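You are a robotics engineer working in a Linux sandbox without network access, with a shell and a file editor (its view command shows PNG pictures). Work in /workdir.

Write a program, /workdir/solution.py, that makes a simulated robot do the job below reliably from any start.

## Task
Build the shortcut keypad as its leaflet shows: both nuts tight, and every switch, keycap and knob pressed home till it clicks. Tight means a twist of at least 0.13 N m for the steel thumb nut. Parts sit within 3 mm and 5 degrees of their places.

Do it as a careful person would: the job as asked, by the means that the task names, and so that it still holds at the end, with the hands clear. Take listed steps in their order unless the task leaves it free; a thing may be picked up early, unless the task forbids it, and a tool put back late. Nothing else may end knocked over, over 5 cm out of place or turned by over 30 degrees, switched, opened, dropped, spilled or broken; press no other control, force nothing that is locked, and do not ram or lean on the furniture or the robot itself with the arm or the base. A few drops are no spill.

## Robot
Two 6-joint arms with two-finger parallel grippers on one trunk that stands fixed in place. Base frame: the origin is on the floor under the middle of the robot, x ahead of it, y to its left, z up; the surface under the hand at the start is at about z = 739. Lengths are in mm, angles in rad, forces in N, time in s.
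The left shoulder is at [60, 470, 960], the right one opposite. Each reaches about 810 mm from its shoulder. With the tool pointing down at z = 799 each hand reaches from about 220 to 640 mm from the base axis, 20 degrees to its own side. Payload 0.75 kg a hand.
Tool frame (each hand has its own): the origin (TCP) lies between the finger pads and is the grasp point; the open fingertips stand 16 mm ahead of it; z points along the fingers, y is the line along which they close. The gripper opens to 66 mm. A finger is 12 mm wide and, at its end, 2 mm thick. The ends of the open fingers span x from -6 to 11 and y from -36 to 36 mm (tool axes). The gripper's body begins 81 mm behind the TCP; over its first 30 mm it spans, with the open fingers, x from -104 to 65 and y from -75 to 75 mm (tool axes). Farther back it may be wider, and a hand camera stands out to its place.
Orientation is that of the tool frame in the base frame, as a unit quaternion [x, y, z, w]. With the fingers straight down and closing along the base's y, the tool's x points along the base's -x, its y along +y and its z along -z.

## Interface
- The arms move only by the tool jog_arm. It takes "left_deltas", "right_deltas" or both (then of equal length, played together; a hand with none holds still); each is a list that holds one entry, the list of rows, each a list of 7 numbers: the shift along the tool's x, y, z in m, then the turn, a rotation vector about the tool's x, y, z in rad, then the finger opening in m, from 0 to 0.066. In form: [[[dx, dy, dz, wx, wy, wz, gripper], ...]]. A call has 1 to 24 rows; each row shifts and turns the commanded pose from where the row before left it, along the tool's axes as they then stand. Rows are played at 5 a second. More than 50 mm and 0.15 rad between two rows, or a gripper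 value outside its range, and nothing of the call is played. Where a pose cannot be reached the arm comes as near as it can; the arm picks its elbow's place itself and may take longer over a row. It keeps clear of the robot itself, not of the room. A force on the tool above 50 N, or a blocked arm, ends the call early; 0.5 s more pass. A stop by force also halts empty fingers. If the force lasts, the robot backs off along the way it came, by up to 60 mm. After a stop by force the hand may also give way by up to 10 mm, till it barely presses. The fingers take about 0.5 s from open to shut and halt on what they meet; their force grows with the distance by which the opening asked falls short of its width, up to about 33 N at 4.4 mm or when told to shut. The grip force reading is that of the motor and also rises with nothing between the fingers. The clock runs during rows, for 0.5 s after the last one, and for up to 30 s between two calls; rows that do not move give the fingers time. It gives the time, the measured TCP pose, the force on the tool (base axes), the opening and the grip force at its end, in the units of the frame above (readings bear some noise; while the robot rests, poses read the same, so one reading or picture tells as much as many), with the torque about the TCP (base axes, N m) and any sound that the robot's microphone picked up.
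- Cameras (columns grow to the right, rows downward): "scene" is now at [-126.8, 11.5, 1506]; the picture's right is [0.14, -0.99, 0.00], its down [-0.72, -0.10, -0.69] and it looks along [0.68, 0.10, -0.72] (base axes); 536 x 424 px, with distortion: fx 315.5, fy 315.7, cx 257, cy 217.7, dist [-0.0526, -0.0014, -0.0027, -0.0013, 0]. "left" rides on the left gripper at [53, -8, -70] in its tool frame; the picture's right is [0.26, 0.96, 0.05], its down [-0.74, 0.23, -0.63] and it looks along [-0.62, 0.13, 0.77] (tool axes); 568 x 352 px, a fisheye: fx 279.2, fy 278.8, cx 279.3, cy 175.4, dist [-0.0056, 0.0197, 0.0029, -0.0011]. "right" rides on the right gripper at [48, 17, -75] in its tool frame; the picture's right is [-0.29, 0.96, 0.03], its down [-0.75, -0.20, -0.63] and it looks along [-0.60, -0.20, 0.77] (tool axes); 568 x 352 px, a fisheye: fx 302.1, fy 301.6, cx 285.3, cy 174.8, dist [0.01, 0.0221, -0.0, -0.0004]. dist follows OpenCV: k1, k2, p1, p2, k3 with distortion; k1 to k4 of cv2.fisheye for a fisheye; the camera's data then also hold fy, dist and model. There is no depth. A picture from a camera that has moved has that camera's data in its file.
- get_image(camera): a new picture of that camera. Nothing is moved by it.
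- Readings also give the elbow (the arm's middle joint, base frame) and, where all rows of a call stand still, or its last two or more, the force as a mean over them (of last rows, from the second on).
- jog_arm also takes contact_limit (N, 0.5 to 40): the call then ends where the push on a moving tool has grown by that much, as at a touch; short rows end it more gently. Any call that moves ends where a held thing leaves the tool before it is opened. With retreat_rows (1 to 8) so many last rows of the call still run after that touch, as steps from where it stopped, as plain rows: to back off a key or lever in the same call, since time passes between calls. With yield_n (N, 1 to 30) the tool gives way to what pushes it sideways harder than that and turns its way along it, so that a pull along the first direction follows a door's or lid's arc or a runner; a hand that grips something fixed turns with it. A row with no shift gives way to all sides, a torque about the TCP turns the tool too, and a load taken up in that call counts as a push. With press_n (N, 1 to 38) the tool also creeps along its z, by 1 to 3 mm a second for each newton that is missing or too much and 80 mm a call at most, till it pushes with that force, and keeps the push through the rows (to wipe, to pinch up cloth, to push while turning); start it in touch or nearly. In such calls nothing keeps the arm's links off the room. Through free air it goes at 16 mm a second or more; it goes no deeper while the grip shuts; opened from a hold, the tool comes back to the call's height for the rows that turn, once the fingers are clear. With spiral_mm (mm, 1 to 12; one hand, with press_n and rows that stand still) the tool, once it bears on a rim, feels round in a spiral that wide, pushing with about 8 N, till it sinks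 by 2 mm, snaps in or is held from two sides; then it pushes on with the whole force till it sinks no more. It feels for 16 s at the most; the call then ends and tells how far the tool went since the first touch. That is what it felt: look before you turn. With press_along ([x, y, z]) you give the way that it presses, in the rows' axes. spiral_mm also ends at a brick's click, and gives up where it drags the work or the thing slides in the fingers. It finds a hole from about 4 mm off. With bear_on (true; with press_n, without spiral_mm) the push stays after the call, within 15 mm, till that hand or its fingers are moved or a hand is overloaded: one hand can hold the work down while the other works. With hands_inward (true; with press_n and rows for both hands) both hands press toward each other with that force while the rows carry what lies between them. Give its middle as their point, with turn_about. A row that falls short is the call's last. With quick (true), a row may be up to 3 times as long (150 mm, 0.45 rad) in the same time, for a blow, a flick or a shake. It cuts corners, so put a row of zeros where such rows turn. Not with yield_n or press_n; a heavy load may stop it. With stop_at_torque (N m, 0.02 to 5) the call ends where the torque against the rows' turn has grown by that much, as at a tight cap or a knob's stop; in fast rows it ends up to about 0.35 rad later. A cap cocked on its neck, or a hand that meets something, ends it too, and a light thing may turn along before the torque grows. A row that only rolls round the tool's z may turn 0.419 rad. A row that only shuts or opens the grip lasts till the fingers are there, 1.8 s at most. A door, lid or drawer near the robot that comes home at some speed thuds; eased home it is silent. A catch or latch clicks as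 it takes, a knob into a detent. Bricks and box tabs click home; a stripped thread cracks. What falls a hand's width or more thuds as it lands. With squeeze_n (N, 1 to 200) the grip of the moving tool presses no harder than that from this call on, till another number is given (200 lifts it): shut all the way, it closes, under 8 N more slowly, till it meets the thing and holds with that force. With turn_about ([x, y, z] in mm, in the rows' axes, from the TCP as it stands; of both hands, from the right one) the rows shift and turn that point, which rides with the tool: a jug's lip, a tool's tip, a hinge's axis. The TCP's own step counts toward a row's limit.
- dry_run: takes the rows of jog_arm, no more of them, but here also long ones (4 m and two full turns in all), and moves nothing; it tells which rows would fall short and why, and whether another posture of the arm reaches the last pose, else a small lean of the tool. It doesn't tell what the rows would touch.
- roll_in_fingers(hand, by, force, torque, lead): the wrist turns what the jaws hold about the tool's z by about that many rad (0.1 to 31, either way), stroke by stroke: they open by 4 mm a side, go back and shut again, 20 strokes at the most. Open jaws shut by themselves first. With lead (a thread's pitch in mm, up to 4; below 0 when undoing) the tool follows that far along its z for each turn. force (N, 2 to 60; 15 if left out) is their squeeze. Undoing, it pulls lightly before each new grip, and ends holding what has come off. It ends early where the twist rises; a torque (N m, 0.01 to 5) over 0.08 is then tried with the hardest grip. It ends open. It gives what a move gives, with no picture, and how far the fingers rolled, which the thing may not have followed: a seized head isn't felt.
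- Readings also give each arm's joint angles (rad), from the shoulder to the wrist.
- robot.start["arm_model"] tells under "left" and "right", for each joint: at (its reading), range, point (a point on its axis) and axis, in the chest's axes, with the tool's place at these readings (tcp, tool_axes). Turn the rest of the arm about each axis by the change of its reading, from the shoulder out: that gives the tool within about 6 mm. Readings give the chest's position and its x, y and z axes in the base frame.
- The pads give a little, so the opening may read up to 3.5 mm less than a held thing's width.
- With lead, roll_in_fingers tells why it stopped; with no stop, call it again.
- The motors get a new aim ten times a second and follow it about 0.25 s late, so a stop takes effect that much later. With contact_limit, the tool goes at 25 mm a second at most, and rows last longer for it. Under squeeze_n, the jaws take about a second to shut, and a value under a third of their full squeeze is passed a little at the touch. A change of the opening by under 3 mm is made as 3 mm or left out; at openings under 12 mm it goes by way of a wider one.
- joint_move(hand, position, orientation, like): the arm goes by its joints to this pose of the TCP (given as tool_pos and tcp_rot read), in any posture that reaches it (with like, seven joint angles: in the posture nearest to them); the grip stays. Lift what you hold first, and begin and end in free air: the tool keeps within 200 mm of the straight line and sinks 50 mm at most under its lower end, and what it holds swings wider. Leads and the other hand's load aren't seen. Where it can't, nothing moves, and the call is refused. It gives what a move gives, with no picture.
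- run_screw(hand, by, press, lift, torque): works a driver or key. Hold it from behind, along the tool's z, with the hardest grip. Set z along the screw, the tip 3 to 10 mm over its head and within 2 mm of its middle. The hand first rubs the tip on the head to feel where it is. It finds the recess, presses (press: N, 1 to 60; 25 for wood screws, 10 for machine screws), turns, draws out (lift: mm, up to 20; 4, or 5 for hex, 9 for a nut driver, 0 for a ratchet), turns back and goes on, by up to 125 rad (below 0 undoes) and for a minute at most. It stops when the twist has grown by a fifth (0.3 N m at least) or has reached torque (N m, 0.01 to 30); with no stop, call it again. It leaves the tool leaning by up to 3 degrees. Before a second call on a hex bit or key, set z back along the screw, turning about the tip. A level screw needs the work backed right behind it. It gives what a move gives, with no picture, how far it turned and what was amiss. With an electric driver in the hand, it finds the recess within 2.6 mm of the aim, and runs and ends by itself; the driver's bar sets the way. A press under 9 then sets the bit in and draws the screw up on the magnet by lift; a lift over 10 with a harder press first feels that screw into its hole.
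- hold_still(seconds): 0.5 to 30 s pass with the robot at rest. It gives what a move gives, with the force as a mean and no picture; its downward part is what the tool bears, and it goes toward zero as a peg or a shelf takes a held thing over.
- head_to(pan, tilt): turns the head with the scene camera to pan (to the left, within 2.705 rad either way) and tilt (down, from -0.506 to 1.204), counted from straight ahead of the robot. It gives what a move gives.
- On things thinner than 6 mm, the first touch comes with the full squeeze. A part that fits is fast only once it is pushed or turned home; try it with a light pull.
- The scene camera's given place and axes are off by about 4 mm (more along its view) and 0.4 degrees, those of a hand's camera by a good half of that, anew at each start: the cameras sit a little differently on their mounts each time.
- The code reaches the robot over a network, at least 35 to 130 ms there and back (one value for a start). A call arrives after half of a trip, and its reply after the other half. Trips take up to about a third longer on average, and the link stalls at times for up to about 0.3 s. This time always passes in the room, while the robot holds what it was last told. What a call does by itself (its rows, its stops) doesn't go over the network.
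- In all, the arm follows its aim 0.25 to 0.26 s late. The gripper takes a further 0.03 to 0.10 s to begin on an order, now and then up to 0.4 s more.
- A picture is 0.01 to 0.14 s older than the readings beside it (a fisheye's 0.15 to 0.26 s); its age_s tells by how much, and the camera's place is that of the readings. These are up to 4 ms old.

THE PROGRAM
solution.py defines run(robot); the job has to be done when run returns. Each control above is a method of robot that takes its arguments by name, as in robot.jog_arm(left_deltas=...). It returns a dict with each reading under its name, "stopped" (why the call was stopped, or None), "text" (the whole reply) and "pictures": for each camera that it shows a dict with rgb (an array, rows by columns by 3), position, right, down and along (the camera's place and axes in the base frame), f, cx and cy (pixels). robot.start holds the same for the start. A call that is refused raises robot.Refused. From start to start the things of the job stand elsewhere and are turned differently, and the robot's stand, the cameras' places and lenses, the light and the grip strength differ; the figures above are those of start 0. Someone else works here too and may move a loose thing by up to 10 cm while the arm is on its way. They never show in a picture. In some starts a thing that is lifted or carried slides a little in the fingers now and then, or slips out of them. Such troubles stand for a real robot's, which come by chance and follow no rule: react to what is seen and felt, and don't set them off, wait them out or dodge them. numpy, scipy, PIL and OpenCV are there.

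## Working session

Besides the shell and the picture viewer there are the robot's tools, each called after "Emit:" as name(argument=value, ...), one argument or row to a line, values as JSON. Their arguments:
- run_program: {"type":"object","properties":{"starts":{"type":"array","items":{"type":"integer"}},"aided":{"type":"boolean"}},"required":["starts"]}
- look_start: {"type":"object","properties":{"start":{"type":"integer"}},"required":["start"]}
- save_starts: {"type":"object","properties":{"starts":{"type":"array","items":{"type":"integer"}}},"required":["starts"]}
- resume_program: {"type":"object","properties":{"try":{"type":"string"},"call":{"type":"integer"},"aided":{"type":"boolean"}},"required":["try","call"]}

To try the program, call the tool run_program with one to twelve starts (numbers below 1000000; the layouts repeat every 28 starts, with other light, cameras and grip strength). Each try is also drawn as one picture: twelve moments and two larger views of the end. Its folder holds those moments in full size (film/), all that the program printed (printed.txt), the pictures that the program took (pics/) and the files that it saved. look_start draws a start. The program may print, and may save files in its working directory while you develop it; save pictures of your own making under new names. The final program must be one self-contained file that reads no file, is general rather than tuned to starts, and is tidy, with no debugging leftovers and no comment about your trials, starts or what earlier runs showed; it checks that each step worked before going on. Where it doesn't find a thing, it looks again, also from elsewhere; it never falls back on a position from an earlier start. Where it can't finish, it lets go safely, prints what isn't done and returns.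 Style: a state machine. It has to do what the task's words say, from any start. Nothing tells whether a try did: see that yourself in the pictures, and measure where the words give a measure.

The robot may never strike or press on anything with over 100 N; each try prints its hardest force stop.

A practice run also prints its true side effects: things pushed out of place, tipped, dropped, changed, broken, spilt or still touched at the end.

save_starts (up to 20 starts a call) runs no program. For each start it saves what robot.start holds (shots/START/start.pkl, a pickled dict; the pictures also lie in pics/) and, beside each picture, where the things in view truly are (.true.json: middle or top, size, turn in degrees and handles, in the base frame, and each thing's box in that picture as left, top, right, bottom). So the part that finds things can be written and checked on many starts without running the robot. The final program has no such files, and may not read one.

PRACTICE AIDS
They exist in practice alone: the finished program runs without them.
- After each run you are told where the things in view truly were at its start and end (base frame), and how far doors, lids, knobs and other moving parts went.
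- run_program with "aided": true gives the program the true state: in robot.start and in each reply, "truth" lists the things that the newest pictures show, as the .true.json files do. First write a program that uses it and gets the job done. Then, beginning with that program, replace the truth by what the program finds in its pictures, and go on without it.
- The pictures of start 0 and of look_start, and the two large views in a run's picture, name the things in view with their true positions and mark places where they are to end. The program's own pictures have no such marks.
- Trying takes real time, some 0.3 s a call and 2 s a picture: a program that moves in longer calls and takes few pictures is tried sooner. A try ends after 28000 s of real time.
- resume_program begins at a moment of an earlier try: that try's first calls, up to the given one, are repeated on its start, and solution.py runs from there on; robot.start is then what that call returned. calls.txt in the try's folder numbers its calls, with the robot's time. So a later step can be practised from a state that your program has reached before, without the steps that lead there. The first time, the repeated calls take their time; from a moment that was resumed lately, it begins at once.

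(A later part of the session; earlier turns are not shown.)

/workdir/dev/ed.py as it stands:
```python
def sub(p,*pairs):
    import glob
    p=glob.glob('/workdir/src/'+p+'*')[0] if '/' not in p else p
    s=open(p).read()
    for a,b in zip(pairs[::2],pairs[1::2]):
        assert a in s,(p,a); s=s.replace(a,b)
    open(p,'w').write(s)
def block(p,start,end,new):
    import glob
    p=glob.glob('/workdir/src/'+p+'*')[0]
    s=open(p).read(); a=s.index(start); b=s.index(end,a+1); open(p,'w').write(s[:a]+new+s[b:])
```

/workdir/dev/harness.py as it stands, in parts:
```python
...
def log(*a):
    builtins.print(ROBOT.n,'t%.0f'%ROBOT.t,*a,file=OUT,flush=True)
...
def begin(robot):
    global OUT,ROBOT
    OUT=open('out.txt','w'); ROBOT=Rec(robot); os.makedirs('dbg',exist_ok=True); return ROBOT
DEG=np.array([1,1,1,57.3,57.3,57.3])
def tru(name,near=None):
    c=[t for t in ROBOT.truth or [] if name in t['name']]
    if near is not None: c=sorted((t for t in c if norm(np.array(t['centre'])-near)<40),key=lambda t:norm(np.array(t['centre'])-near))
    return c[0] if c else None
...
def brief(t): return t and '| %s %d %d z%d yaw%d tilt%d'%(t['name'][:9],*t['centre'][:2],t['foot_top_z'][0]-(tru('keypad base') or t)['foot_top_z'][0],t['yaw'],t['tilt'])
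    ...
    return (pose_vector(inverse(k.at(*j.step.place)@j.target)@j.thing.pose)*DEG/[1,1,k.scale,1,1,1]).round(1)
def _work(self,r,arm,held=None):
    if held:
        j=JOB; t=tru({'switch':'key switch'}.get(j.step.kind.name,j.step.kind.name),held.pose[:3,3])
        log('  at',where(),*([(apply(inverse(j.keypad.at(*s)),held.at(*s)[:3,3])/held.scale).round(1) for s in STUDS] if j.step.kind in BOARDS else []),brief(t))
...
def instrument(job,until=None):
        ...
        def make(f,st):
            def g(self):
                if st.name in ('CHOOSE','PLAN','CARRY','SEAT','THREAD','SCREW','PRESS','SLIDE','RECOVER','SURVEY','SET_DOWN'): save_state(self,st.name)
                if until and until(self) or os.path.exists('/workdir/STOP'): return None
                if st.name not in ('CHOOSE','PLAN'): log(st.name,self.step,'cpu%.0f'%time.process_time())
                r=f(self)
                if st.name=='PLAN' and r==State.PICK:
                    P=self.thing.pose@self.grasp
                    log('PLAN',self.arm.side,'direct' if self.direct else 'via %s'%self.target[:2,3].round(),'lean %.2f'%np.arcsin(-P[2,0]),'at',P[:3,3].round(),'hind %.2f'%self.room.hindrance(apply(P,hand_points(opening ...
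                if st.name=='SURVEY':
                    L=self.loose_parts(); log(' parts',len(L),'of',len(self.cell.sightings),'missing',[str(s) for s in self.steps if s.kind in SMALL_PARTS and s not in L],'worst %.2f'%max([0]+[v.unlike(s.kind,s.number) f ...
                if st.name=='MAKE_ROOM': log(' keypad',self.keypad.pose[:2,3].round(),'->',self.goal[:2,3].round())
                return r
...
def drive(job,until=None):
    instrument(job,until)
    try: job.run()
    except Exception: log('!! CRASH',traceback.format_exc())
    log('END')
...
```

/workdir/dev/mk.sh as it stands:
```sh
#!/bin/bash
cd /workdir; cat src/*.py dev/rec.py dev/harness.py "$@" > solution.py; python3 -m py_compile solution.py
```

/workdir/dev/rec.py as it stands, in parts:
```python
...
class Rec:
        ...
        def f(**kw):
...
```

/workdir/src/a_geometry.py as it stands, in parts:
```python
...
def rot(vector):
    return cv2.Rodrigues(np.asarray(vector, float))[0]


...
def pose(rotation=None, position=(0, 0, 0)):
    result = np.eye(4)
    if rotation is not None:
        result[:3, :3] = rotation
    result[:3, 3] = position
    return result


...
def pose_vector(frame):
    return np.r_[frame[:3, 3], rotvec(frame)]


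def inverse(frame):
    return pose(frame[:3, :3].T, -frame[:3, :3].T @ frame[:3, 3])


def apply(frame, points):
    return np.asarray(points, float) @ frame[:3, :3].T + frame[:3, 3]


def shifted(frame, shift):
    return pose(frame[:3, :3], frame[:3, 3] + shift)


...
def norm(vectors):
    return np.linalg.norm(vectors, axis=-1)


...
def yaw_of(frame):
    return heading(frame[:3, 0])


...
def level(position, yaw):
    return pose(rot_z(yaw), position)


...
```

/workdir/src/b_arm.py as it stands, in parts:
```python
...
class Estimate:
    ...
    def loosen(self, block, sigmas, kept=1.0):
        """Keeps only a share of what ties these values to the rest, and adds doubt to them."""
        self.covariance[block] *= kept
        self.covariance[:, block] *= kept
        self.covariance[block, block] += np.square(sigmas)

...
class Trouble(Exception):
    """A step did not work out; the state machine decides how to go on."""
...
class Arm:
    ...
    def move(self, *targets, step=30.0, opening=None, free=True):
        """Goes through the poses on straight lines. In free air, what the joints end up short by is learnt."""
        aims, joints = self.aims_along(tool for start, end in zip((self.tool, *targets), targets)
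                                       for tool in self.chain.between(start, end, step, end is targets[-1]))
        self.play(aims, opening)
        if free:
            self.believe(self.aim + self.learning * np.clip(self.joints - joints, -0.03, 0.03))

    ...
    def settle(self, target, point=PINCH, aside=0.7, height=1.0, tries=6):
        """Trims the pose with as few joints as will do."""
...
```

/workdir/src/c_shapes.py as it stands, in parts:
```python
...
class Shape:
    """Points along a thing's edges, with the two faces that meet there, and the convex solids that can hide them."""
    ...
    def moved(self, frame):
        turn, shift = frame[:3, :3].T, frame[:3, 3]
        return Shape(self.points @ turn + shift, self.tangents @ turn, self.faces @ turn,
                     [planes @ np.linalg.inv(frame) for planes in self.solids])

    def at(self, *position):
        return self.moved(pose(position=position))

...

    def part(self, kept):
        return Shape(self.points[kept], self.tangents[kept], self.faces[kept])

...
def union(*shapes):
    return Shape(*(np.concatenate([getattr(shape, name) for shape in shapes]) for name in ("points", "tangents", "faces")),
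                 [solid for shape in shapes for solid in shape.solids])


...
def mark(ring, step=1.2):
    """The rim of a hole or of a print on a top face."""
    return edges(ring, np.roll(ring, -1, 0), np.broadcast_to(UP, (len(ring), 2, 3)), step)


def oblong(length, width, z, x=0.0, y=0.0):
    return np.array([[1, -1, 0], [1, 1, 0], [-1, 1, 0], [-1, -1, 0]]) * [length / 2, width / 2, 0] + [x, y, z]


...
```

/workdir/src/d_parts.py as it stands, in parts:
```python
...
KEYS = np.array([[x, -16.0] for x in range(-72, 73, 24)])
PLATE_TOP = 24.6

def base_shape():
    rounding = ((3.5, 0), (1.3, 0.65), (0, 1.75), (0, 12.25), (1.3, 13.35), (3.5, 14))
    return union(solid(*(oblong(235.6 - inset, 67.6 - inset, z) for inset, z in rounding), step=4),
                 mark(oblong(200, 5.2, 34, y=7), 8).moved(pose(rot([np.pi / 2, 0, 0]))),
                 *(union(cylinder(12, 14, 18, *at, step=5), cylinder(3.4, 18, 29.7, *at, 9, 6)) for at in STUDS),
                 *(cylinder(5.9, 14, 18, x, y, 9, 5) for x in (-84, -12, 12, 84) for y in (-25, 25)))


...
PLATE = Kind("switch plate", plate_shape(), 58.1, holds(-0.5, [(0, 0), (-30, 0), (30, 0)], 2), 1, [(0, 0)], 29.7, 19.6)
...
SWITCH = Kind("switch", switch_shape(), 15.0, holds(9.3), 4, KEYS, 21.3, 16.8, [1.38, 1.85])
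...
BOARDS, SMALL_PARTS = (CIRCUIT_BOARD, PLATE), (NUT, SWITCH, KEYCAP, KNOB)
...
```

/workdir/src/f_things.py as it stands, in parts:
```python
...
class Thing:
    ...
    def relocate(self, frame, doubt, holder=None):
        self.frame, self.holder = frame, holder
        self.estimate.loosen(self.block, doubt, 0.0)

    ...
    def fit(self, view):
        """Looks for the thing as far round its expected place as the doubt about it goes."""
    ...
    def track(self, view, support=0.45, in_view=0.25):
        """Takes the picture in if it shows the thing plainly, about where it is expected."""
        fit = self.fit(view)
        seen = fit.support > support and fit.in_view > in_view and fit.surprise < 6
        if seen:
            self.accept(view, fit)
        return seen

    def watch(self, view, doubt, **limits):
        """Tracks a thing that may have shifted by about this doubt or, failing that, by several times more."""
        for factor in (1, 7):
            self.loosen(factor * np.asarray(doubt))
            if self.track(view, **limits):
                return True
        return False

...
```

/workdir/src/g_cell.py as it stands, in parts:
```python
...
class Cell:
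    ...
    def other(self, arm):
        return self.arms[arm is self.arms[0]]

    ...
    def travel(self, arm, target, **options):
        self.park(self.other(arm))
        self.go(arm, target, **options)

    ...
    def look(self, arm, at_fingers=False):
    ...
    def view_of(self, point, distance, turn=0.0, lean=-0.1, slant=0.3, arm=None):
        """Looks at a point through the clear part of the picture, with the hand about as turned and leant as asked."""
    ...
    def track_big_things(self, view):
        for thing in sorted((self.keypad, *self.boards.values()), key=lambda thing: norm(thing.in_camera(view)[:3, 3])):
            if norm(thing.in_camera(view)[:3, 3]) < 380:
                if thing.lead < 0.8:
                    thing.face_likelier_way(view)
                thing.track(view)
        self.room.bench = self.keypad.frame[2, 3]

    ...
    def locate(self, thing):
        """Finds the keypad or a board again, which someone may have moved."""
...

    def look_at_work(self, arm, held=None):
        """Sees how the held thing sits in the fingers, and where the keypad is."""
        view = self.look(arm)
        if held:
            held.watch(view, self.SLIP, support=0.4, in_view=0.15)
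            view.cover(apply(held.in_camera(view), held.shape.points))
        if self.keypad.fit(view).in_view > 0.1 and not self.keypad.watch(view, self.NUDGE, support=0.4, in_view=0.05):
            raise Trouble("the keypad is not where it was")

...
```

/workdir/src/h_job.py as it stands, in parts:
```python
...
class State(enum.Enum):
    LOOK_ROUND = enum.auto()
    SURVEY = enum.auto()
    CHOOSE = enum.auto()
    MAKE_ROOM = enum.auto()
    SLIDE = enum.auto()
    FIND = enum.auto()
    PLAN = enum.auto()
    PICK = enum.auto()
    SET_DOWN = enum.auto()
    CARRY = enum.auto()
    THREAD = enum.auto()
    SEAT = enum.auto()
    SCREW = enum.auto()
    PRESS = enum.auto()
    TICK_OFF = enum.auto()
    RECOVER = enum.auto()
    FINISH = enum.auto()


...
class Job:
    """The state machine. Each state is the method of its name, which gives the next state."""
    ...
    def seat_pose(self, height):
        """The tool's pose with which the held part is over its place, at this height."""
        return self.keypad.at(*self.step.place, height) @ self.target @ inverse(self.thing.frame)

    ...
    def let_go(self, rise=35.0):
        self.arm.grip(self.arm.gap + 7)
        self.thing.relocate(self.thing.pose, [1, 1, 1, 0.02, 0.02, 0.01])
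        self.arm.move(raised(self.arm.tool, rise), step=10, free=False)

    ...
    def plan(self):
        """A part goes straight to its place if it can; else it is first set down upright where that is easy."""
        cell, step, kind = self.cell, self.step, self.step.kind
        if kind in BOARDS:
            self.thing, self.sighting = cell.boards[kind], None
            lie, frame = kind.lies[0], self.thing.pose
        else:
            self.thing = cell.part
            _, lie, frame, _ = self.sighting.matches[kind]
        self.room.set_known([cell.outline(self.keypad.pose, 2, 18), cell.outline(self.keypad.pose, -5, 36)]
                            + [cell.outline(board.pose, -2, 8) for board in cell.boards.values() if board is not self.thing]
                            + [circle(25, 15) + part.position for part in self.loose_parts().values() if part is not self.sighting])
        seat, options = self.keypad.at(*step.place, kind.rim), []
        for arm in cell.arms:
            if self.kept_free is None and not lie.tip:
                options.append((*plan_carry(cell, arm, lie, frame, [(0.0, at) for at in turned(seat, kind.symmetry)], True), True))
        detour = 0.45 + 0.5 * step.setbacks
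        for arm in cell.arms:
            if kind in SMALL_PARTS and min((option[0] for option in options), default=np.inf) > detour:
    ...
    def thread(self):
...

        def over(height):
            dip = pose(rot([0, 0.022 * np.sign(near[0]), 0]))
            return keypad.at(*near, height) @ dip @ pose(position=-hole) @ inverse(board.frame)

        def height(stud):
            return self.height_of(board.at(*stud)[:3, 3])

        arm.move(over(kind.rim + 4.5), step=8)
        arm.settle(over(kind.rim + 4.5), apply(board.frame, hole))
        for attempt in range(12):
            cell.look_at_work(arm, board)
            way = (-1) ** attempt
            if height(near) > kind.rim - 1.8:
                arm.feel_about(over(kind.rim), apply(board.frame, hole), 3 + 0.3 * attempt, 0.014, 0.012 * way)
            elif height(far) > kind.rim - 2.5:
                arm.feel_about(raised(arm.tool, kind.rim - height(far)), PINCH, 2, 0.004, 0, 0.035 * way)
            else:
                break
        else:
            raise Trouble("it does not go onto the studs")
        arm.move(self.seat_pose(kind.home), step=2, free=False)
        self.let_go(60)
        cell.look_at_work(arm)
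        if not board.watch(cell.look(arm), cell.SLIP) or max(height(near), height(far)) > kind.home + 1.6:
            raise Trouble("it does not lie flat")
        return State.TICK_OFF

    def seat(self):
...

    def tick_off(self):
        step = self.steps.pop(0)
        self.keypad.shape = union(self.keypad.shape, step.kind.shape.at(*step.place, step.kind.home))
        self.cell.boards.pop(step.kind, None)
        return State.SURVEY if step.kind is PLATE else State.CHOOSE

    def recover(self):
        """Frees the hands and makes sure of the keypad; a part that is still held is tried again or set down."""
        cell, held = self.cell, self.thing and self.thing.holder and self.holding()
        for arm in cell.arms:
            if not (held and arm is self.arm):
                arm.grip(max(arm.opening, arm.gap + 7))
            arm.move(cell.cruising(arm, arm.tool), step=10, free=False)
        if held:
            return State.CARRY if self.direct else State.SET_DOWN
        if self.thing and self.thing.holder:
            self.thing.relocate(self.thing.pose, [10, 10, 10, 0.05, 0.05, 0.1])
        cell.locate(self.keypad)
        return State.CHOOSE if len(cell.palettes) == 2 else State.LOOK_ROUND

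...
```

```bash
cd /workdir && python3 - <<'E'
exec(open('dev/ed.py').read())
sub('d_parts','''                 mark(oblong(200, 5.2, 34, y=7), 8).moved(pose(rot([np.pi / 2, 0, 0]))),
''','''                 mark(oblong(235.6, 67.6, 12.25), 6), mark(oblong(200, 5.2, 34, y=7), 8).moved(pose(rot([np.pi / 2, 0, 0]))),
''')
sub('c_shapes','''    def part(self, kept):''','''    def behind(self, other):
        return Shape(self.points, self.tangents, self.faces, self.solids + other.solids)

    def part(self, kept):''')
sub('g_cell','self.room.bench = self.keypad.frame[2, 3]','self.room.bench = self.keypad.frame[2, 3] - FEET',
'''    def look_at_work(self, arm, held=None):
        """Sees how the held thing sits in the fingers, and where the keypad is."""
''','''    def look_at_work(self, arm, held=None, keypad=True):
        """Sees how the held thing sits in the fingers, and where the keypad is."""
''',
'if self.keypad.fit(view).in_view > 0.1 and not self.keypad.watch','if keypad and not self.keypad.watch')
sub('d_parts','PLATE_TOP = 24.6','FEET, PLATE_TOP = 0.9, 24.6')
sub('h_job','''        if kind in BOARDS:
            cell.travel(arm, shifted(self.seat_pose(50), self.keypad.pose[:3, :3] @ [0, -35, 0]))
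        else:
            cell.travel(arm, self.seat_pose(kind.rim + 22))
        cell.look_at_work(arm, self.thing)
        arm.move(self.seat_pose(kind.rim + (14 if kind in BOARDS else 8)), step=12)
        cell.look_at_work(arm, self.thing)
''','''        aside = self.keypad.pose[:3, :3] @ [0, -40 * (kind in BOARDS), 0]      # a board would hide the keypad
        cell.travel(arm, shifted(self.seat_pose(kind.rim + 26), 1.3 * aside))
        cell.look_at_work(arm, self.thing)
        arm.move(shifted(self.seat_pose(kind.rim + (18 if kind in BOARDS else 9)), aside), step=12)
        cell.look_at_work(arm, self.thing)
''',
'''        arm.move(over(kind.rim + 4.5), step=8)
        arm.settle(over(kind.rim + 4.5), apply(board.frame, hole))
        for attempt in range(12):
            cell.look_at_work(arm, board)
''','''        arm.move(over(kind.rim + 16), step=12)
        arm.settle(over(kind.rim + 16), apply(board.frame, hole), 1.5, 4.0, 3)
        arm.move(over(kind.rim + 5), step=6)
        arm.settle(over(kind.rim + 5), apply(board.frame, hole), 0.7, 3.0, 4)
        for attempt in range(6):
            cell.look_at_work(arm, board, False)
''',
'''        arm.move(self.seat_pose(kind.home), step=2, free=False)
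        self.let_go(60)
        cell.look_at_work(arm)
        if not board.watch(cell.look(arm), cell.SLIP) or max(height(near), height(far)) > kind.home + 1.6:
            raise Trouble("it does not lie flat")
        return State.TICK_OFF
''','''        keypad.frame = level(np.r_[board.pose[:2, 3], keypad.frame[2, 3]], yaw_of(board.pose))
        arm.move(self.seat_pose(kind.home), step=2, free=False)
        self.let_go(60)
        keypad.loosen(4 * cell.NUDGE)
        return State.CHECK
''','State.TICK_OFF','State.CHECK','TICK_OFF = ','CHECK = ')
block('h_job','    def tick_off(self):','    def recover(self):','''    def check(self):
        """Sees from two sides whether the part sits at its place."""
        cell, keypad, thing, kind = self.cell, self.keypad, self.thing, self.step.kind
        bare, home = keypad.shape, np.r_[self.step.place, kind.home]
        views = [cell.view_of(keypad.at(*home)[:3, 3], 190 if kind in BOARDS else 150, turn, 0.1, arm=self.arm)
                 for turn in (-0.6, 0.6)]
        keypad.shape, thing.shape = union(bare, kind.shape.at(*home)), kind.shape.behind(bare.at(*-home))
        seen = [keypad.watch(view, cell.NUDGE, support=0.4, in_view=0.1) for view in views]
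        thing.relocate(keypad.at(*home), [1.0, 1.0, 2.5, 0.03, 0.03, 0.03])
        seen += [thing.track(view, 0.4) for view in views]
        corners = thing.scale * kind.shape.points
        if sum(seen) < 3 or norm(apply(inverse(keypad.at(*home)) @ thing.pose, corners) - corners).max() > 2.5:
            keypad.shape, thing.shape = bare, kind.shape
            raise Trouble("it does not sit at its place")
        self.steps.remove(self.step)
        cell.boards.pop(kind, None)
        return State.SURVEY if kind is PLATE else State.CHOOSE

''')
sub('h_job','''        cell.locate(self.keypad)
        return State.CHOOSE if len''','''        return State.CHOOSE if len''')
sub('dev/harness.py',"def _work(self,r,arm,held=None):","def _work(self,r,arm,held=None,k=1):",
"                r=f(self)\n","""                try: r=f(self)
                finally:
                    if st.name=='CHECK': log('  sits',(pose_vector(inverse(self.keypad.at(*self.step.place))@self.thing.pose)*DEG/[1,1,self.keypad.scale,1,1,1]).round(1),brief(tru(self.step.kind.name.replace('switch','key switch') if self.step.kind is SWITCH else self.step.kind.name,self.thing.pose[:3,3])))
""","'SET_DOWN')","'SET_DOWN','CHECK')")
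E
cat > dev/full.py <<'E'
def run(robot):
    drive(Job(begin(robot)), lambda j: j.step.setbacks>=3)
E
cat > dev/o.sh <<'E'
#!/bin/bash
# o.sh run 'from-pattern' lines
for d in /workdir/runs/$1; do echo "== $(basename $d)"; sed -n "/$2/,\$p" $d/out.txt | sed 's/  */ /g; s/ cpu[0-9]*//; s/\[ /[/g' | grep -v "${4:-xxxx}" | cut -c1-150 | head -${3:-40}; done
E
chmod +x dev/o.sh; dev/mk.sh dev/full.py
```

```text
(no output)
```

Emit:
run_program(
  starts=[29,31,32,37],
  aided=true,
)

```text
start 29: the program ran to its end; ended at 498 s after 315 calls; force stops 0; side effects: none; picture: runs/041_start29/film.png
truly, at the start (base frame, mm): keypad base middle [494.0, -1.0, 752.0], turned -85.0 degrees; keypad circuit board middle [346.0, 177.0, 757.0], turned -64.0 degrees; switch plate middle [314.0, -191.0, 749.0], turned 76.0 degrees; steel thumb nut middle [465.0, -174.0, 742.0], turned 56.0 degrees; steel thumb nut middle [572.0, 221.0, 742.0], turned -149.0 degrees; green key switch middle [416.0, 35.0, 746.0], turned 60.0 degrees; orange key switch middle [461.0, 257.0, 752.0], turned 134.0 degrees; yellow key switch middle [394.0, -56.0, 746.0], turned 91.0 degrees; red key switch middle [448.0, 192.0, 752.0], turned 60.0 degrees; pink key switch middle [591.0, 260.0, 746.0], turned 177.0 degrees; blue key switch middle [492.0, 200.0, 752.0], turned 117.0 degrees; white key switch middle [524.0, 286.0, 746.0], turned 114.0 degrees; green keycap middle [400.0, -214.0, 742.0], turned 123.0 degrees; orange keycap middle [565.0, 89.0, 742.0], turned 62.0 degrees; yellow keycap middle [434.0, -232.0, 742.0], turned 84.0 degrees; red keycap middle [569.0, -257.0, 742.0], turned -85.0 degrees
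truly, at the end (base frame, mm): keypad base middle [488.0, 6.0, 752.0], turned -87.0 degrees; keypad circuit board middle [488.0, 6.0, 766.0], turned -87.0 degrees; switch plate middle [488.0, 6.0, 760.0], turned -87.0 degrees; steel thumb nut middle [495.0, 105.0, 767.0], turned -94.0 degrees; steel thumb nut middle [572.0, 221.0, 742.0], turned -149.0 degrees; orange key switch middle [461.0, 257.0, 752.0], turned 134.0 degrees; red key switch middle [448.0, 192.0, 752.0], turned 60.0 degrees; blue key switch middle [492.0, 200.0, 752.0], turned 117.0 degrees; green keycap middle [400.0, -214.0, 742.0], turned 123.0 degrees; orange keycap middle [565.0, 89.0, 742.0], turned 62.0 degrees; yellow keycap middle [434.0, -232.0, 742.0], turned 84.0 degrees; red keycap middle [569.0, -257.0, 742.0], turned -85.0 degrees; pink keycap middle [419.0, -95.0, 742.0], turned -84.0 degrees; blue keycap middle [571.0, 47.0, 742.0], turned -154.0 degrees; white keycap middle [390.0, -349.0, 742.0], turned -166.0 degrees; black knob middle [261.0, 185.0, 745.0], turned -148.0 degrees

start 31: the program ran to its end; ended at 476 s after 297 calls; force stops 2, the hardest at 50 N; side effects: none; picture: runs/041_start31/film.png
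truly, at the start (base frame, mm): keypad base middle [469.0, -45.0, 740.0], turned 96.0 degrees; keypad circuit board middle [330.0, 227.0, 745.0], turned -82.0 degrees; switch plate middle [315.0, -3.0, 738.0], turned 90.0 degrees; steel thumb nut middle [266.0, 269.0, 730.0], turned 94.0 degrees; steel thumb nut middle [555.0, -6.0, 730.0], turned 0.0 degrees; blue key switch middle [282.0, 371.0, 734.0], turned 10.0 degrees; orange key switch middle [498.0, 132.0, 734.0], turned -144.0 degrees; yellow key switch middle [417.0, 172.0, 734.0], turned -31.0 degrees; green key switch middle [275.0, 136.0, 734.0], turned 149.0 degrees; pink key switch middle [383.0, 294.0, 734.0], turned 92.0 degrees; red key switch middle [625.0, 341.0, 734.0], turned -56.0 degrees; white key switch middle [508.0, 275.0, 740.0], turned -118.0 degrees; blue keycap middle [451.0, -220.0, 730.0], turned 46.0 degrees; orange keycap middle [430.0, 117.0, 730.0], turned -164.0 degrees; yellow keycap middle [298.0, -139.0, 730.0], turned 127.0 degrees; green keycap middle [356.0, -183.0, 730.0], turned -122.0 degrees
truly, at the end (base frame, mm): keypad base middle [471.0, -35.0, 740.0], turned 98.0 degrees; keypad circuit board middle [471.0, -36.0, 753.0], turned 98.0 degrees; switch plate middle [471.0, -35.0, 747.0], turned 98.0 degrees; steel thumb nut middle [413.0, -114.0, 730.0], turned 163.0 degrees; steel thumb nut middle [555.0, -6.0, 730.0], turned 0.0 degrees; blue key switch middle [282.0, 371.0, 734.0], turned 10.0 degrees; green key switch middle [275.0, 136.0, 734.0], turned 149.0 degrees; blue keycap middle [451.0, -220.0, 730.0], turned 46.0 degrees; orange keycap middle [430.0, 117.0, 730.0], turned -164.0 degrees; yellow keycap middle [298.0, -139.0, 730.0], turned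 127.0 degrees; green keycap middle [356.0, -183.0, 730.0], turned -122.0 degrees; pink keycap middle [527.0, 88.0, 730.0], turned 16.0 degrees; red keycap middle [384.0, 13.0, 730.0], turned -48.0 degrees; white keycap middle [427.0, 217.0, 730.0], turned 12.0 degrees; black knob middle [497.0, -202.0, 733.0], turned -83.0 degrees; power plug middle [536.0, -367.0, 731.0], turned -50.0 degrees

start 32: the program ran to its end; ended at 630 s after 384 calls; force stops 0; side effects: none; picture: runs/041_start32/film.png
truly, at the start (base frame, mm): keypad base middle [475.0, -86.0, 752.0], turned -95.0 degrees; keypad circuit board middle [287.0, -186.0, 747.0], turned 77.0 degrees; switch plate middle [338.0, 82.0, 759.0], turned -93.0 degrees; steel thumb nut middle [473.0, -448.0, 742.0], turned 71.0 degrees; steel thumb nut middle [362.0, -318.0, 742.0], turned 114.0 degrees; blue key switch middle [543.0, -18.0, 746.0], turned 152.0 degrees; orange key switch middle [569.0, 216.0, 746.0], turned -75.0 degrees; yellow key switch middle [542.0, 44.0, 746.0], turned -130.0 degrees; green key switch middle [617.0, 163.0, 746.0], turned -44.0 degrees; pink key switch middle [435.0, 184.0, 752.0], turned 89.0 degrees; red key switch middle [555.0, 88.0, 746.0], turned 128.0 degrees; white key switch middle [281.0, 98.0, 746.0], turned -23.0 degrees; blue keycap middle [370.0, -84.0, 742.0], turned -64.0 degrees; orange keycap middle [539.0, -87.0, 742.0], turned 169.0 degrees; yellow keycap middle [382.0, -151.0, 742.0], turned -127.0 degrees; green keycap middle [402.0, -264.0, 742.0], turned 149.0 degrees
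truly, at the end (base frame, mm): keypad base middle [468.0, -26.0, 752.0], turned -99.0 degrees; keypad circuit board middle [467.0, -27.0, 766.0], turned -99.0 degrees; switch plate middle [467.0, -27.0, 760.0], turned -99.0 degrees; steel thumb nut middle [494.0, 69.0, 767.0], turned -142.0 degrees; steel thumb nut middle [362.0, -318.0, 742.0], turned 114.0 degrees; blue key switch middle [543.0, -18.0, 746.0], turned 152.0 degrees; orange key switch middle [569.0, 216.0, 746.0], turned -75.0 degrees; yellow key switch middle [542.0, 44.0, 746.0], turned -130.0 degrees; pink key switch middle [435.0, 184.0, 752.0], turned 89.0 degrees; red key switch middle [555.0, 88.0, 746.0], turned 128.0 degrees; white key switch middle [281.0, 98.0, 746.0], turned -23.0 degrees; blue keycap middle [370.0, -84.0, 742.0], turned -64.0 degrees; orange keycap middle [539.0, -87.0, 742.0], turned 169.0 degrees; yellow keycap middle [382.0, -151.0, 742.0], turned -127.0 degrees; green keycap middle [402.0, -264.0, 742.0], turned 149.0 degrees; pink keycap middle [555.0, -353.0, 742.0], turned 91.0 degrees

start 37: the program ran to its end; ended at 647 s after 376 calls; force stops 0; side effects: kp nut is still touched; kp nut is still touched; kp nut was turned back after it was tightened; picture: runs/041_start37/film.png
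truly, at the start (base frame, mm): keypad base middle [474.0, 52.0, 751.0], turned 91.0 degrees; keypad circuit board middle [282.0, 250.0, 756.0], turned -92.0 degrees; switch plate middle [339.0, -83.0, 749.0], turned -73.0 degrees; steel thumb nut middle [371.0, 158.0, 742.0], turned 155.0 degrees; steel thumb nut middle [483.0, -131.0, 742.0], turned 83.0 degrees; blue key switch middle [418.0, 355.0, 752.0], turned -9.0 degrees; orange key switch middle [479.0, 200.0, 746.0], turned 19.0 degrees; yellow key switch middle [447.0, 198.0, 746.0], turned 23.0 degrees; green key switch middle [573.0, 353.0, 746.0], turned -147.0 degrees; pink key switch middle [291.0, 372.0, 746.0], turned -170.0 degrees; red key switch middle [390.0, 100.0, 746.0], turned -83.0 degrees; white key switch middle [352.0, 264.0, 746.0], turned -72.0 degrees; blue keycap middle [438.0, -112.0, 742.0], turned -113.0 degrees; orange keycap middle [337.0, -217.0, 742.0], turned 6.0 degrees; yellow keycap middle [408.0, 62.0, 742.0], turned -135.0 degrees; green keycap middle [542.0, 83.0, 742.0], turned 103.0 degrees
truly, at the end (base frame, mm): keypad base middle [467.0, 59.0, 751.0], turned 90.0 degrees; keypad circuit board middle [467.0, 59.0, 765.0], turned 90.0 degrees; switch plate middle [467.0, 59.0, 759.0], turned 90.0 degrees; steel thumb nut middle [458.0, -35.0, 777.0], turned -109.0 degrees; steel thumb nut middle [457.0, -34.0, 767.0], turned -169.0 degrees; blue key switch middle [418.0, 355.0, 752.0], turned -9.0 degrees; orange key switch middle [479.0, 200.0, 746.0], turned 19.0 degrees; yellow key switch middle [447.0, 198.0, 746.0], turned 23.0 degrees; pink key switch middle [291.0, 372.0, 746.0], turned -170.0 degrees; red key switch middle [390.0, 100.0, 746.0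], turned -83.0 degrees; blue keycap middle [438.0, -112.0, 742.0], turned -113.0 degrees; orange keycap middle [337.0, -217.0, 742.0], turned 6.0 degrees; yellow keycap middle [408.0, 62.0, 742.0], turned -135.0 degrees; green keycap middle [542.0, 83.0, 742.0], turned 103.0 degrees; pink keycap middle [540.0, -142.0, 742.0], turned -77.0 degrees; red keycap middle [548.0, -174.0, 742.0], turned -79.0 degrees
```

```bash
cd /workdir && dev/o.sh '041_*' 'THREAD' 45 'move \|FIND\|PICK\|CARRY'
```

```text
== 041_start29
107 t175 THREAD circuit board
113 t183 unsettled [0.21 0. 0.55 0. ]
114 t183 at [0.1 -0. 36.4 -0.4 1.2 -0.1] [0.1 0.2 38.4] [0.1 -0.2 34.2] | keypad ci 494 -3 z33 yaw-85 tilt1
116 t188 fit board s0.46 v0.50 m2.3 [0.1 0.4 0.6 0.5 -0.9 0.5]
116 t188 at [-2.4 -3. 23.6 -0.8 1.1 0.5] [-2.5 -3.9 25.4] [-2.5 -2.3 21.6] | keypad ci 490 0 z24 yaw-84 tilt0
119 t193 CHECK circuit board
123 t197 fit board s0.60 v0.98 m2.8 [1. -0.2 -1.3 -0.4 -0.6 -0.1]
123 t197 sits [-0.7 -0.3 19.4 0.5 -0. -0. ] | keypad ci 490 0 z19 yaw-84 tilt0
126 t204 PLAN right direct lean -0.20 at [318. -158. 760.] hind 0.00
133 t211 gap 56.5
137 t220 at [-1. -51.1 55.8 0.1 0.3 -0. ] [-1. -51.9 56.4] [-1. -51.9 55.2] | switch pl 439 -4 z53 yaw-84 tilt0
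139 t222 fit keypad s0.48 v0.12 m1.0 [0.1 -0.5 -0.1 -0. -0. -0.1]
139 t222 at [0.5 -39.3 46.8 0.2 -0.1 0. ] [0.5 -39.9 46.6] [0.5 -39.9 47. ] | switch pl 451 -4 z44 yaw-84 tilt1
139 t222 THREAD switch plate
142 t225 at [-0.2 -0.4 36.5 0.2 1.2 0.2] [-0.3 -0.7 38.7] [-0.3 -0.1 34.4] | switch pl 489 0 z33 yaw-84 tilt1
144 t230 at [1.3 -3.9 22.7 -0.7 0.6 -0.1] [1.3 -3.8 23.7] [1.3 -4.1 21.5] | switch pl 486 -2 z21 yaw-84 tilt1
147 t235 CHECK switch plate
151 t242 sits [0.3 -0.4 20.3 -0.4 -0.2 0. ] | switch pl 489 -1 z20 yaw-84 tilt0
151 t242 SURVEY switch plate
203 t304 parts 18 of 75 missing [] worst 0.69 scale 0.984
203 t304 MAKE_ROOM thumb nut 1
203 t304 keypad [485. -3.] -> [485. -3.]
208 t325 inspect thumb nut 0.76 tip0.0 [461.4 -176.2 -2.7] col7 0.11
208 t325 PLAN right via [338. -14.] lean 0.00 at [462. -176. 750.] hind 0.00
216 t334 gap 14.5
217 t335 SET_DOWN thumb nut 1
227 t351 inspect thumb nut 0.79 tip0.0 [337.8 -14.6 -2.9] col7 0.22
231 t357 inspect thumb nut 0.78 tip0.0 [337.6 -14.4 -2.1] col7 0.14
231 t357 PLAN left direct lean 0.00 at [338. -15. 750.] hind 0.00
242 t373 gap 14.2
246 t382 fit keypad s0.86 v0.23 m2.9 [-0.6 -0.7 1.1 0. 0. 0. ]
246 t382 at [-2.5 0. 54. -0.8 1.9 0.2] | steel thu 490 95 z56 yaw-116 tilt1
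248 t383 at [-1.1 -0.9 38.2 -0.1 0.6 0.2] | steel thu 491 96 z40 yaw-116 tilt1
248 t383 SEAT thumb nut 1
251 t390 at [0.2 -0.2 26.8 -0.3 1.2 -0.1] | steel thu 489 98 z29 yaw-117 tilt0
251 t390 SCREW thumb nut 1
252 t394 roll q-2.48 twist 0.04 gap 14.2 | steel thu 491 101 z28 yaw-36 tilt1
258 t402 fit keypad s0.57 v0.89 m2.8 [-0.9 0.8 0. 0. -0.1 -0.7]
263 t410 unsettled [0.16 -0.48 1.21 0. ]
264 t411 gap 14.0
265 t415 roll q-2.48 twist 0.02 gap 14.0 | steel thu 491 101 z28 yaw36 tilt0
270 t422 unsettled [-0.03 -0.27 0.54 0. ]
271 t423 gap 14.0
272 t427 roll q-2.49 twist 0.05 gap 14.0 | steel thu 491 100 z27 yaw107 tilt0
277 t435 unsettled [0.08 0.42 1.95 -0. ]
== 041_start31
108 t186 THREAD circuit board
114 t193 unsettled [-2.09 2.41 -6.02 -0. ]
115 t193 at [-2.3 -1.7 43. 0.4 1.2 -0. ] [-2.4 -1.8 45.1] [-2.5 -1.8 41.1] | keypad ci 471 -47 z38 yaw96 tilt2
117 t198 at [-0. -0.2 25.1 0.6 -0.3 0. ] [-0. -0.3 24.7] [-0. -0.2 25.7] | keypad ci 470 -45 z21 yaw96 tilt2
120 t203 CHECK circuit board
125 t212 fit board s0.64 v0.88 m2.8 [-0.9 0.1 -1.5 0.6 0.7 0. ]
125 t212 sits [0.2 0.1 18.8 -0.2 -0.2 -0.2] | keypad ci 471 -46 z18 yaw96 tilt0
128 t220 PLAN right direct lean -0.00 at [316. -31. 753.] hind 0.00
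135 t228 gap 53.8
138 t233 fit keypad s0.63 v0.16 m2.6 [-0.3 1.1 1. 0. -0.2 0. ]
138 t233 at [-13.2 -34.1 37.2 0.6 0.8 -0. ] [-14. -36.2 38.6] [-14. -36.2 36. ] | switch pl 506 -56 z34 yaw96 tilt1
140 t234 at [-2.1 -33.8 53. -0.6 -0.2 -0.2] [-2.2 -35.6 52.5] [-2.2 -36.2 53.3] | switch pl 504 -45 z49 yaw96 tilt1
140 t234 THREAD switch plate
145 t240 at [0.6 0.5 37.7 0.1 1. 0. ] [0.7 0.5 39.6] [0.7 0.6 35.9] | switch pl 470 -45 z34 yaw96 tilt1
147 t245 at [-1.1 2. 22.9 0.8 0.9 -0.1] [-1.1 2.3 24.7] [-1.1 1.9 21.6] | switch pl 469 -47 z20 yaw96 tilt1
150 t250 CHECK switch plate
154 t256 fit keypad s0.49 v0.83 m1.0 [0.3 -2.1 0. -0. 0. 0.4]
154 t256 sits [-0.2 0.3 20.7 -0.2 0.3 -0.4] | switch pl 469 -47 z20 yaw96 tilt0
154 t256 SURVEY switch plate
206 t316 parts 18 of 71 missing [] worst 0.88 scale 0.941
206 t316 MAKE_ROOM thumb nut 1
206 t316 keypad [470. -52.] -> [470. -32.]
206 t316 SLIDE thumb nut 1
209 t335 fit keypad s0.48 v0.37 m1.3 [0.9 0. -0. -0. -0. 0.1]
211 t338 gap 2.6
213 t342 fit keypad s0.44 v0.49 m1.5 [-0.7 0.9 -0.3 0.1 0.1 0.2]
218 t348 unsettled [-0.04 0.29 -1.66 -0. ]
219 t349 gap 2.6
227 t365 MAKE_ROOM thumb nut 1
227 t365 keypad [473. -39.] -> [473. -39.]
231 t370 inspect thumb nut 0.82 tip0.0 [556.4 -10.3 0.4] col7 0.35
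236 t381 inspect thumb nut 0.79 tip0.0 [266.5 264. -1.6] col7 0.16
236 t381 PLAN left via [365. -51.] lean 0.20 at [268. 266. 745.] hind 0.00
246 t393 gap 13.5
247 t394 SET_DOWN thumb nut 1
258 t416 inspect thumb nut 0.75 tip0.0 [364.1 -49.9 -3. ] col7 0.11
262 t422 inspect thumb nut 0.74 tip0.0 [363.3 -51.4 -1.8] col7 0.13
262 t422 PLAN right direct lean -0.00 at [364. -50. 743.] hind 0.00
264 t425 fit part s0.07 v1.00 m3.6 [5.3 -2.5 2.1 -0. -0.1 0. ]
264 t425 fit part s0.05 v1.00 m4.7 [12.6 1.2 3.3 -0. -0.1 0. ]
266 t427 fit part s0.08 v0.94 m5.4 [-4.6 -14.5 0.7 -0. 0. 0. ]
266 t427 fit part s0.09 v0.85 m4.6 [-2.1 -16.5 1.7 -0. -0. 0. ]
266 t427 !! thumb nut 1: it is no longer there
266 t427 RECOVER thumb nut 1
274 t437 inspect thumb nut 0.13 tip1.6 [359.7 -49. 1.1] col2 0.33
== 041_start32
125 t214 THREAD circuit board
130 t220 at [0.4 -0.5 35.2 -0. 1.1 0.1] [0.4 -0.7 37.2] [0.4 -0.3 33.2] | keypad ci 457 -27 z32 yaw-91 tilt1
132 t225 at [2. -3.2 24.4 -0.5 0.1 -0.2] [2.1 -2.9 24.5] [2.1 -3.6 24.2] | keypad ci 455 -28 z22 yaw-91 tilt1
135 t230 CHECK circuit board
140 t239 sits [0.3 -0. 19.4 -0.1 -0.3 -0.3] | keypad ci 455 -28 z19 yaw-91 tilt0
143 t246 PLAN right direct lean 0.20 at [337. 55. 773.] hind 0.00
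153 t261 gap 55.8
156 t265 at [1.3 -53.4 54. -0. -0.1 0.3] [1.3 -55. 53.9] [1.3 -53.9 54.1] | switch pl 402 -28 z53 yaw-90 tilt0
158 t267 at [-0.1 -41.5 46.9 0. 0. -0.1] [-0. -42.1 47. ] [-0. -42.4 46.9] | switch pl 414 -27 z46 yaw-91 tilt0
158 t267 THREAD switch plate
162 t271 at [0.2 -0.2 35.8 0.2 -1.6 0.2] [0.2 -0.4 33.1] [0.1 0.1 38.6] | switch pl 456 -28 z32 yaw-91 tilt1
164 t276 at [0.2 -2.1 28. -0.4 -1.6 -0.4] [0.4 -1.5 25.2] [0.3 -2.8 30.7] | switch pl 454 -28 z24 yaw-91 tilt2
166 t281 at [-0.3 -1.8 24.4 -0.2 -1.9 -0.1] [-0.2 -1.7 21.1] [-0.3 -2. 27.6] | switch pl 454 -27 z20 yaw-91 tilt2
168 t286 at [0.1 -2. 23.8 -0.2 -1.6 -0.6] [0.3 -1. 20.9] [0.2 -3.1 26.6] | switch pl 454 -28 z20 yaw-91 tilt2
171 t291 CHECK switch plate
175 t298 sits [0. 0.1 20.1 0.7 -0. 0.1] | switch pl 455 -27 z20 yaw-91 tilt0
175 t298 SURVEY switch plate
227 t363 parts 18 of 42 missing [] worst 0.81 scale 0.981
227 t363 MAKE_ROOM thumb nut 1
227 t363 keypad [455. -25.] -> [455. -25.]
232 t380 inspect thumb nut 0.71 tip0.0 [364. -317.7 -3.8] col7 0.14
236 t387 inspect thumb nut 0.79 tip0.0 [476.1 -447.5 -2.6] col7 0.16
236 t387 PLAN right via [289. -48.] lean -0.30 at [479. -443. 752.] hind 0.00
248 t400 unsettled [-0.37 0.45 -1.69 -0. ]
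249 t401 gap 14.3
250 t402 SET_DOWN thumb nut 1
261 t420 inspect thumb nut 0.80 tip0.0 [287.9 -47.5 -4.4] col7 0.25
265 t426 inspect thumb nut 0.82 tip0.0 [288.3 -48.2 -3.5] col7 0.24
265 t426 PLAN left direct lean 0.00 at [289. -49. 752.] hind 0.00
276 t444 gap 14.3
280 t453 at [-1.9 -0.1 56.7 -1.2 0. 0.1] | steel thu 469 67 z59 yaw-135 tilt0
282 t454 at [-2.8 -0.7 39.8 -0.7 2. -0.1] | steel thu 469 67 z42 yaw-135 tilt1
282 t454 SEAT thumb nut 1
285 t462 fit part s0.55 v0.59 m4.5 [1.2 0.1 1. -0. 1.1 0. ]
285 t462 fit keypad s0.84 v0.15 m2.5 [-1. -0.8 -0.1 -0. -0. 0.2]
285 t462 at [0.7 0.6 27.8 -0.2 2.2 -0.1] | steel thu 467 72 z30 yaw-123 tilt0
285 t462 SCREW thumb nut 1
286 t465 roll q-2.49 twist 0.02 gap 13.9 | steel thu 469 73 z29 yaw-43 tilt0
297 t482 unsettled [-0.74 0.56 -1.35 0. ]
298 t482 gap 14.3
299 t486 roll q-2.49 twist 0.01 gap 13.9 | steel thu 468 73 z29 yaw29 tilt0
304 t494 unsettled [-0.13 -0.45 -1.7 0. ]
305 t495 gap 13.9
306 t498 roll q-2.49 twist 0.00 gap 13.9 | steel thu 469 73 z28 yaw101 tilt0
309 t504 gap 13.9
== 041_start37
107 t180 THREAD circuit board
113 t187 unsettled [0.21 -0.25 1.39 -0. ]
114 t187 at [0.6 0. 35.5 -0.1 1.2 0.2] [0.7 -0.3 37.6] [0.6 0.4 33.3] | keypad ci 474 52 z31 yaw91 tilt1
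116 t192 fit board s0.66 v0.79 m2.8 [0.2 -0.1 -0.8 -0.1 -1.6 0.2]
116 t192 at [2.7 2.1 25. 0.4 -0.8 0.3] [2.9 1.7 23.7] [2.8 2.9 26.5] | keypad ci 472 54 z20 yaw92 tilt2
119 t198 CHECK circuit board
123 t205 sits [0.6 0.5 19. -0.2 0. -0.2] | keypad ci 472 54 z18 yaw92 tilt0
126 t212 PLAN right direct lean -0.29 at [334. -51. 765.] hind 0.00
135 t222 gap 53.2
139 t232 fit keypad s0.57 v0.13 m7.5 [2.7 -5.8 -2.2 -0.3 -0.1 0.5]
139 t232 at [-26.9 -23.1 52.3 -0.1 -0. -0.9] [-28.6 -23.2 52.3] [-28.6 -26.4 52.3] | switch pl 495 28 z45 yaw91 tilt0
141 t234 at [-22.6 -15.3 39.8 0.7 -0.2 -0.1] [-24.2 -16.2 39.7] [-24.2 -16.6 40.3] | switch pl 487 32 z34 yaw91 tilt1
141 t234 THREAD switch plate
145 t238 at [-0.4 0.8 34.8 -0.3 -1.3 0.1] [-0.4 0.7 32.4] [-0.5 1. 37. ] | switch pl 470 54 z28 yaw92 tilt1
147 t243 at [-1.2 1.8 26.7 0.3 0.8 -0.1] [-1.2 2.2 28.2] [-1.2 1.7 25.4] | switch pl 469 53 z19 yaw91 tilt2
149 t248 at [-0.9 2.3 25.4 0.3 0.4 0. ] [-1. 2.4 26.1] [-1. 2.5 24.8] | switch pl 469 53 z20 yaw92 tilt1
152 t252 CHECK switch plate
156 t259 sits [-0.5 0.3 20.5 0.2 0. -0.1] | switch pl 468 53 z19 yaw92 tilt0
156 t259 SURVEY switch plate
208 t320 parts 17 of 70 missing ['knob 2'] worst 0.47 scale 0.931
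208 t320 MAKE_ROOM thumb nut 1
208 t320 keypad [475. 48.] -> [475. 48.]
212 t339 inspect thumb nut 0.72 tip0.0 [370.7 151.1 -2. ] col7 0.11
217 t348 inspect thumb nut 0.75 tip0.0 [487.4 -135.8 -1.1] col7 0.09
217 t348 PLAN right direct lean -0.00 at [488. -135. 753.] hind 0.00
224 t356 gap 13.5
228 t364 at [-1.2 -0.3 55.2 0.2 1.4 0.1] | steel thu 462 -40 z54 yaw-134 tilt1
230 t366 at [-1.6 -0.8 40. -0.5 0.8 0.1] | steel thu 462 -40 z39 yaw-134 tilt1
230 t366 SEAT thumb nut 1
233 t373 at [0.5 -0.3 26.7 -0.6 1.5 0.3] | steel thu 460 -41 z27 yaw-138 tilt0
233 t373 SCREW thumb nut 1
234 t376 roll q2.50 twist 0.02 gap 13.2 | steel thu 460 -41 z26 yaw-60 tilt0
246 t393 unsettled [-1. -1.42 -3. 0. ]
247 t394 gap 13.5
248 t397 roll q2.49 twist 0.04 gap 13.2 | steel thu 460 -40 z26 yaw12 tilt0
252 t404 gap 13.5
253 t407 roll q2.49 twist 0.02 gap 13.5 | steel thu 459 -40 z25 yaw83 tilt0
258 t416 unsettled [-4.67 -6.08 -4.77 0. ]
259 t416 gap 0.0
259 t416 !! thumb nut 1: it has come off the stud
259 t416 RECOVER thumb nut 1
270 t438 inspect thumb nut 0.71 tip0.0 [370.7 151.1 -1.8] col7 0.11
270 t438 PLAN left via [380. -35.] lean 0.20 at [369. 152. 754.] hind 0.00
277 t446 gap 13.5
278 t447 SET_DOWN thumb nut 1
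```

```bash
cd /workdir && dev/o.sh '041_start29' '^277 ' 24; dev/o.sh '041_start31' '^262 ' 26; dev/o.sh '041_start32' '^309 ' 30; dev/o.sh '041_start37' '^135 ' 10
```

```text
== 041_start29
277 t435 unsettled [0.08 0.42 1.95 -0. ]
278 t436 gap 14.0
279 t439 roll q-2.49 twist -0.01 gap 14.0 | steel thu 491 100 z28 yaw-180 tilt0
284 t447 unsettled [-1.27 0.8 -0.74 0. ]
285 t448 gap 14.0
286 t451 roll q-2.48 twist 0.03 gap 14.0 | steel thu 493 100 z26 yaw-107 tilt0
291 t459 unsettled [0.64 -0.91 2.15 -0. ]
292 t460 gap 14.2
293 t464 roll q-2.49 twist 0.04 gap 14.2 | steel thu 490 100 z25 yaw-35 tilt0
298 t471 unsettled [1.63 -1.68 1.46 -0. ]
299 t472 gap 14.0
300 t475 >> stopped in row 7 (left hand): the torque grew by the amount asked; the commanded pose is now the measured one
300 t475 roll q0.27 twist -0.19 gap 14.2 | steel thu 494 104 z26 yaw-93 tilt0
305 t481 unsettled [-1.31 2.18 -6.78 -0.01]
306 t482 gap 0.0
306 t482 !! thumb nut 1: it has come off the stud
306 t482 RECOVER thumb nut 1
310 t489 move right [491. -78. 821.] miss [-10. -12.5 -38.3]
310 t489 FIND thumb nut 1
312 t496 move right [682. -443. 822.] miss [-11.2 -12.4 -26.5]
314 t498 move right [680. -461. 822.] miss [-6.5 -10.9 -21. ]
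315 t498 inspect keycap 0.33 tip0.0 [696.8 -451.6 -2.3] col7 0.07
315 t498 END
== 041_start31
262 t422 inspect thumb nut 0.74 tip0.0 [363.3 -51.4 -1.8] col7 0.13
262 t422 PLAN right direct lean -0.00 at [364. -50. 743.] hind 0.00
262 t422 PICK thumb nut 1
264 t425 fit part s0.07 v1.00 m3.6 [5.3 -2.5 2.1 -0. -0.1 0. ]
264 t425 fit part s0.05 v1.00 m4.7 [12.6 1.2 3.3 -0. -0.1 0. ]
266 t427 fit part s0.08 v0.94 m5.4 [-4.6 -14.5 0.7 -0. 0. 0. ]
266 t427 fit part s0.09 v0.85 m4.6 [-2.1 -16.5 1.7 -0. -0. 0. ]
266 t427 !! thumb nut 1: it is no longer there
266 t427 RECOVER thumb nut 1
270 t432 FIND thumb nut 1
274 t437 inspect thumb nut 0.13 tip1.6 [359.7 -49. 1.1] col2 0.33
278 t444 inspect keycap 0.45 tip1.8 [669.1 -321. -2.2] col7 0.03
282 t451 inspect thumb nut 0.51 tip1.6 [625.8 -314.8 -1.4] col7 0.04
282 t451 PLAN right via [390. -131.] lean 0.40 at [626. -317. 747.] hind 2.01
282 t451 PICK thumb nut 1
283 t455 move right [626. -317. 792.] miss [-0.9 0.1 -16.2]
284 t455 fit part s0.14 v0.84 m0.8 [-0.9 -0.9 -0.7 -0. 0. -0. ]
284 t455 fit part s0.13 v0.83 m0.6 [-1.2 -1. -0.5 0. 0. -0. ]
285 t456 >> stopped in row 5 (right hand): the force on the tool passed its limit at 50 N (the readings are from after the stop); the commanded pose i
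285 t456 !! thumb nut 1: the right arm was stopped: stopped in row 5 (right hand): the force on the tool passed its limit at 50 N (the readings are fr
285 t456 RECOVER thumb nut 1
289 t461 move right [631. -317. 814.] miss [-1.4 0.8 -7.5]
289 t461 FIND thumb nut 1
293 t468 inspect knob 0.57 tip1.6 [624.9 -312.2 1.1] col7 0.04
293 t468 PLAN right via [390. -131.] lean -0.10 at [631. -320. 743.] hind 2.01
293 t468 PICK thumb nut 1
== 041_start32
309 t504 gap 13.9
310 t507 roll q-2.49 twist 0.01 gap 13.9 | steel thu 468 73 z28 yaw173 tilt0
313 t513 gap 13.9
314 t516 roll q-2.49 twist -0.02 gap 13.9 | steel thu 467 73 z27 yaw-116 tilt0
318 t523 gap 13.9
319 t526 roll q-2.49 twist 0.03 gap 13.9 | steel thu 468 73 z26 yaw-45 tilt0
322 t532 gap 13.9
323 t536 roll q-2.49 twist 0.06 gap 13.9 | steel thu 469 73 z27 yaw27 tilt0
328 t544 gap 13.9
329 t547 roll q-2.48 twist 0.05 gap 13.9 | steel thu 469 73 z25 yaw100 tilt0
334 t555 gap 13.9
335 t557 >> stopped in row 10 (left hand): the torque grew by the amount asked; the commanded pose is now the measured one
335 t557 roll q-0.77 twist -0.16 gap 13.9 | steel thu 468 73 z25 yaw-92 tilt0
337 t561 gap 13.9
338 t562 roll q0.41 twist 0.17 gap 13.9 | steel thu 469 72 z25 yaw-93 tilt0
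339 t563 roll q0.29 twist 0.18 gap 13.9 | steel thu 469 72 z25 yaw-100 tilt0
340 t565 roll q0.17 twist 0.19 gap 13.9 | steel thu 469 72 z25 yaw-106 tilt0
341 t566 roll q0.05 twist 0.18 gap 13.9 | steel thu 469 72 z25 yaw-112 tilt0
342 t568 roll q-0.07 twist 0.18 gap 13.9 | steel thu 469 72 z25 yaw-118 tilt0
343 t569 roll q-0.19 twist 0.18 gap 13.9 | steel thu 469 72 z25 yaw-124 tilt0
344 t570 roll q-0.31 twist 0.18 gap 14.3 | steel thu 469 72 z25 yaw-126 tilt0
345 t572 roll q-0.43 twist 0.13 gap 14.6 | steel thu 469 72 z25 yaw-127 tilt0
346 t573 roll q-0.55 twist 0.08 gap 14.3 | steel thu 469 72 z25 yaw-127 tilt0
347 t574 roll q-0.68 twist 0.07 gap 13.9 | steel thu 469 72 z25 yaw-127 tilt0
348 t576 roll q-0.79 twist 0.16 gap 13.9 | steel thu 469 72 z25 yaw-127 tilt0
352 t582 gap 13.9
353 t583 >> stopped in row 3 (left hand): the torque grew by the amount asked; the commanded pose is now the measured one
353 t583 roll q2.30 twist -0.16 gap 14.3 | steel thu 469 72 z25 yaw-134 tilt0
357 t588 gap 14.3
358 t590 roll q0.47 twist 0.04 gap 13.9 | steel thu 469 72 z25 yaw-134 tilt0
== 041_start37
135 t222 gap 53.2
136 t223 CARRY switch plate
138 t232 move right [523. 9. 804.] miss [21.8 21.2 3.4]
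139 t232 fit keypad s0.57 v0.13 m7.5 [2.7 -5.8 -2.2 -0.3 -0.1 0.5]
139 t232 at [-26.9 -23.1 52.3 -0.1 -0. -0.9] [-28.6 -23.2 52.3] [-28.6 -26.4 52.3] | switch pl 495 28 z45 yaw91 tilt0
140 t234 move right [518. 15. 796.] miss [24. 23.1 7.2]
141 t234 at [-22.6 -15.3 39.8 0.7 -0.2 -0.1] [-24.2 -16.2 39.7] [-24.2 -16.6 40.3] | switch pl 487 32 z34 yaw91 tilt1
141 t234 THREAD switch plate
145 t238 at [-0.4 0.8 34.8 -0.3 -1.3 0.1] [-0.4 0.7 32.4] [-0.5 1. 37. ] | switch pl 470 54 z28 yaw92 tilt1
147 t243 at [-1.2 1.8 26.7 0.3 0.8 -0.1] [-1.2 2.2 28.2] [-1.2 1.7 25.4] | switch pl 469 53 z19 yaw91 tilt2
```

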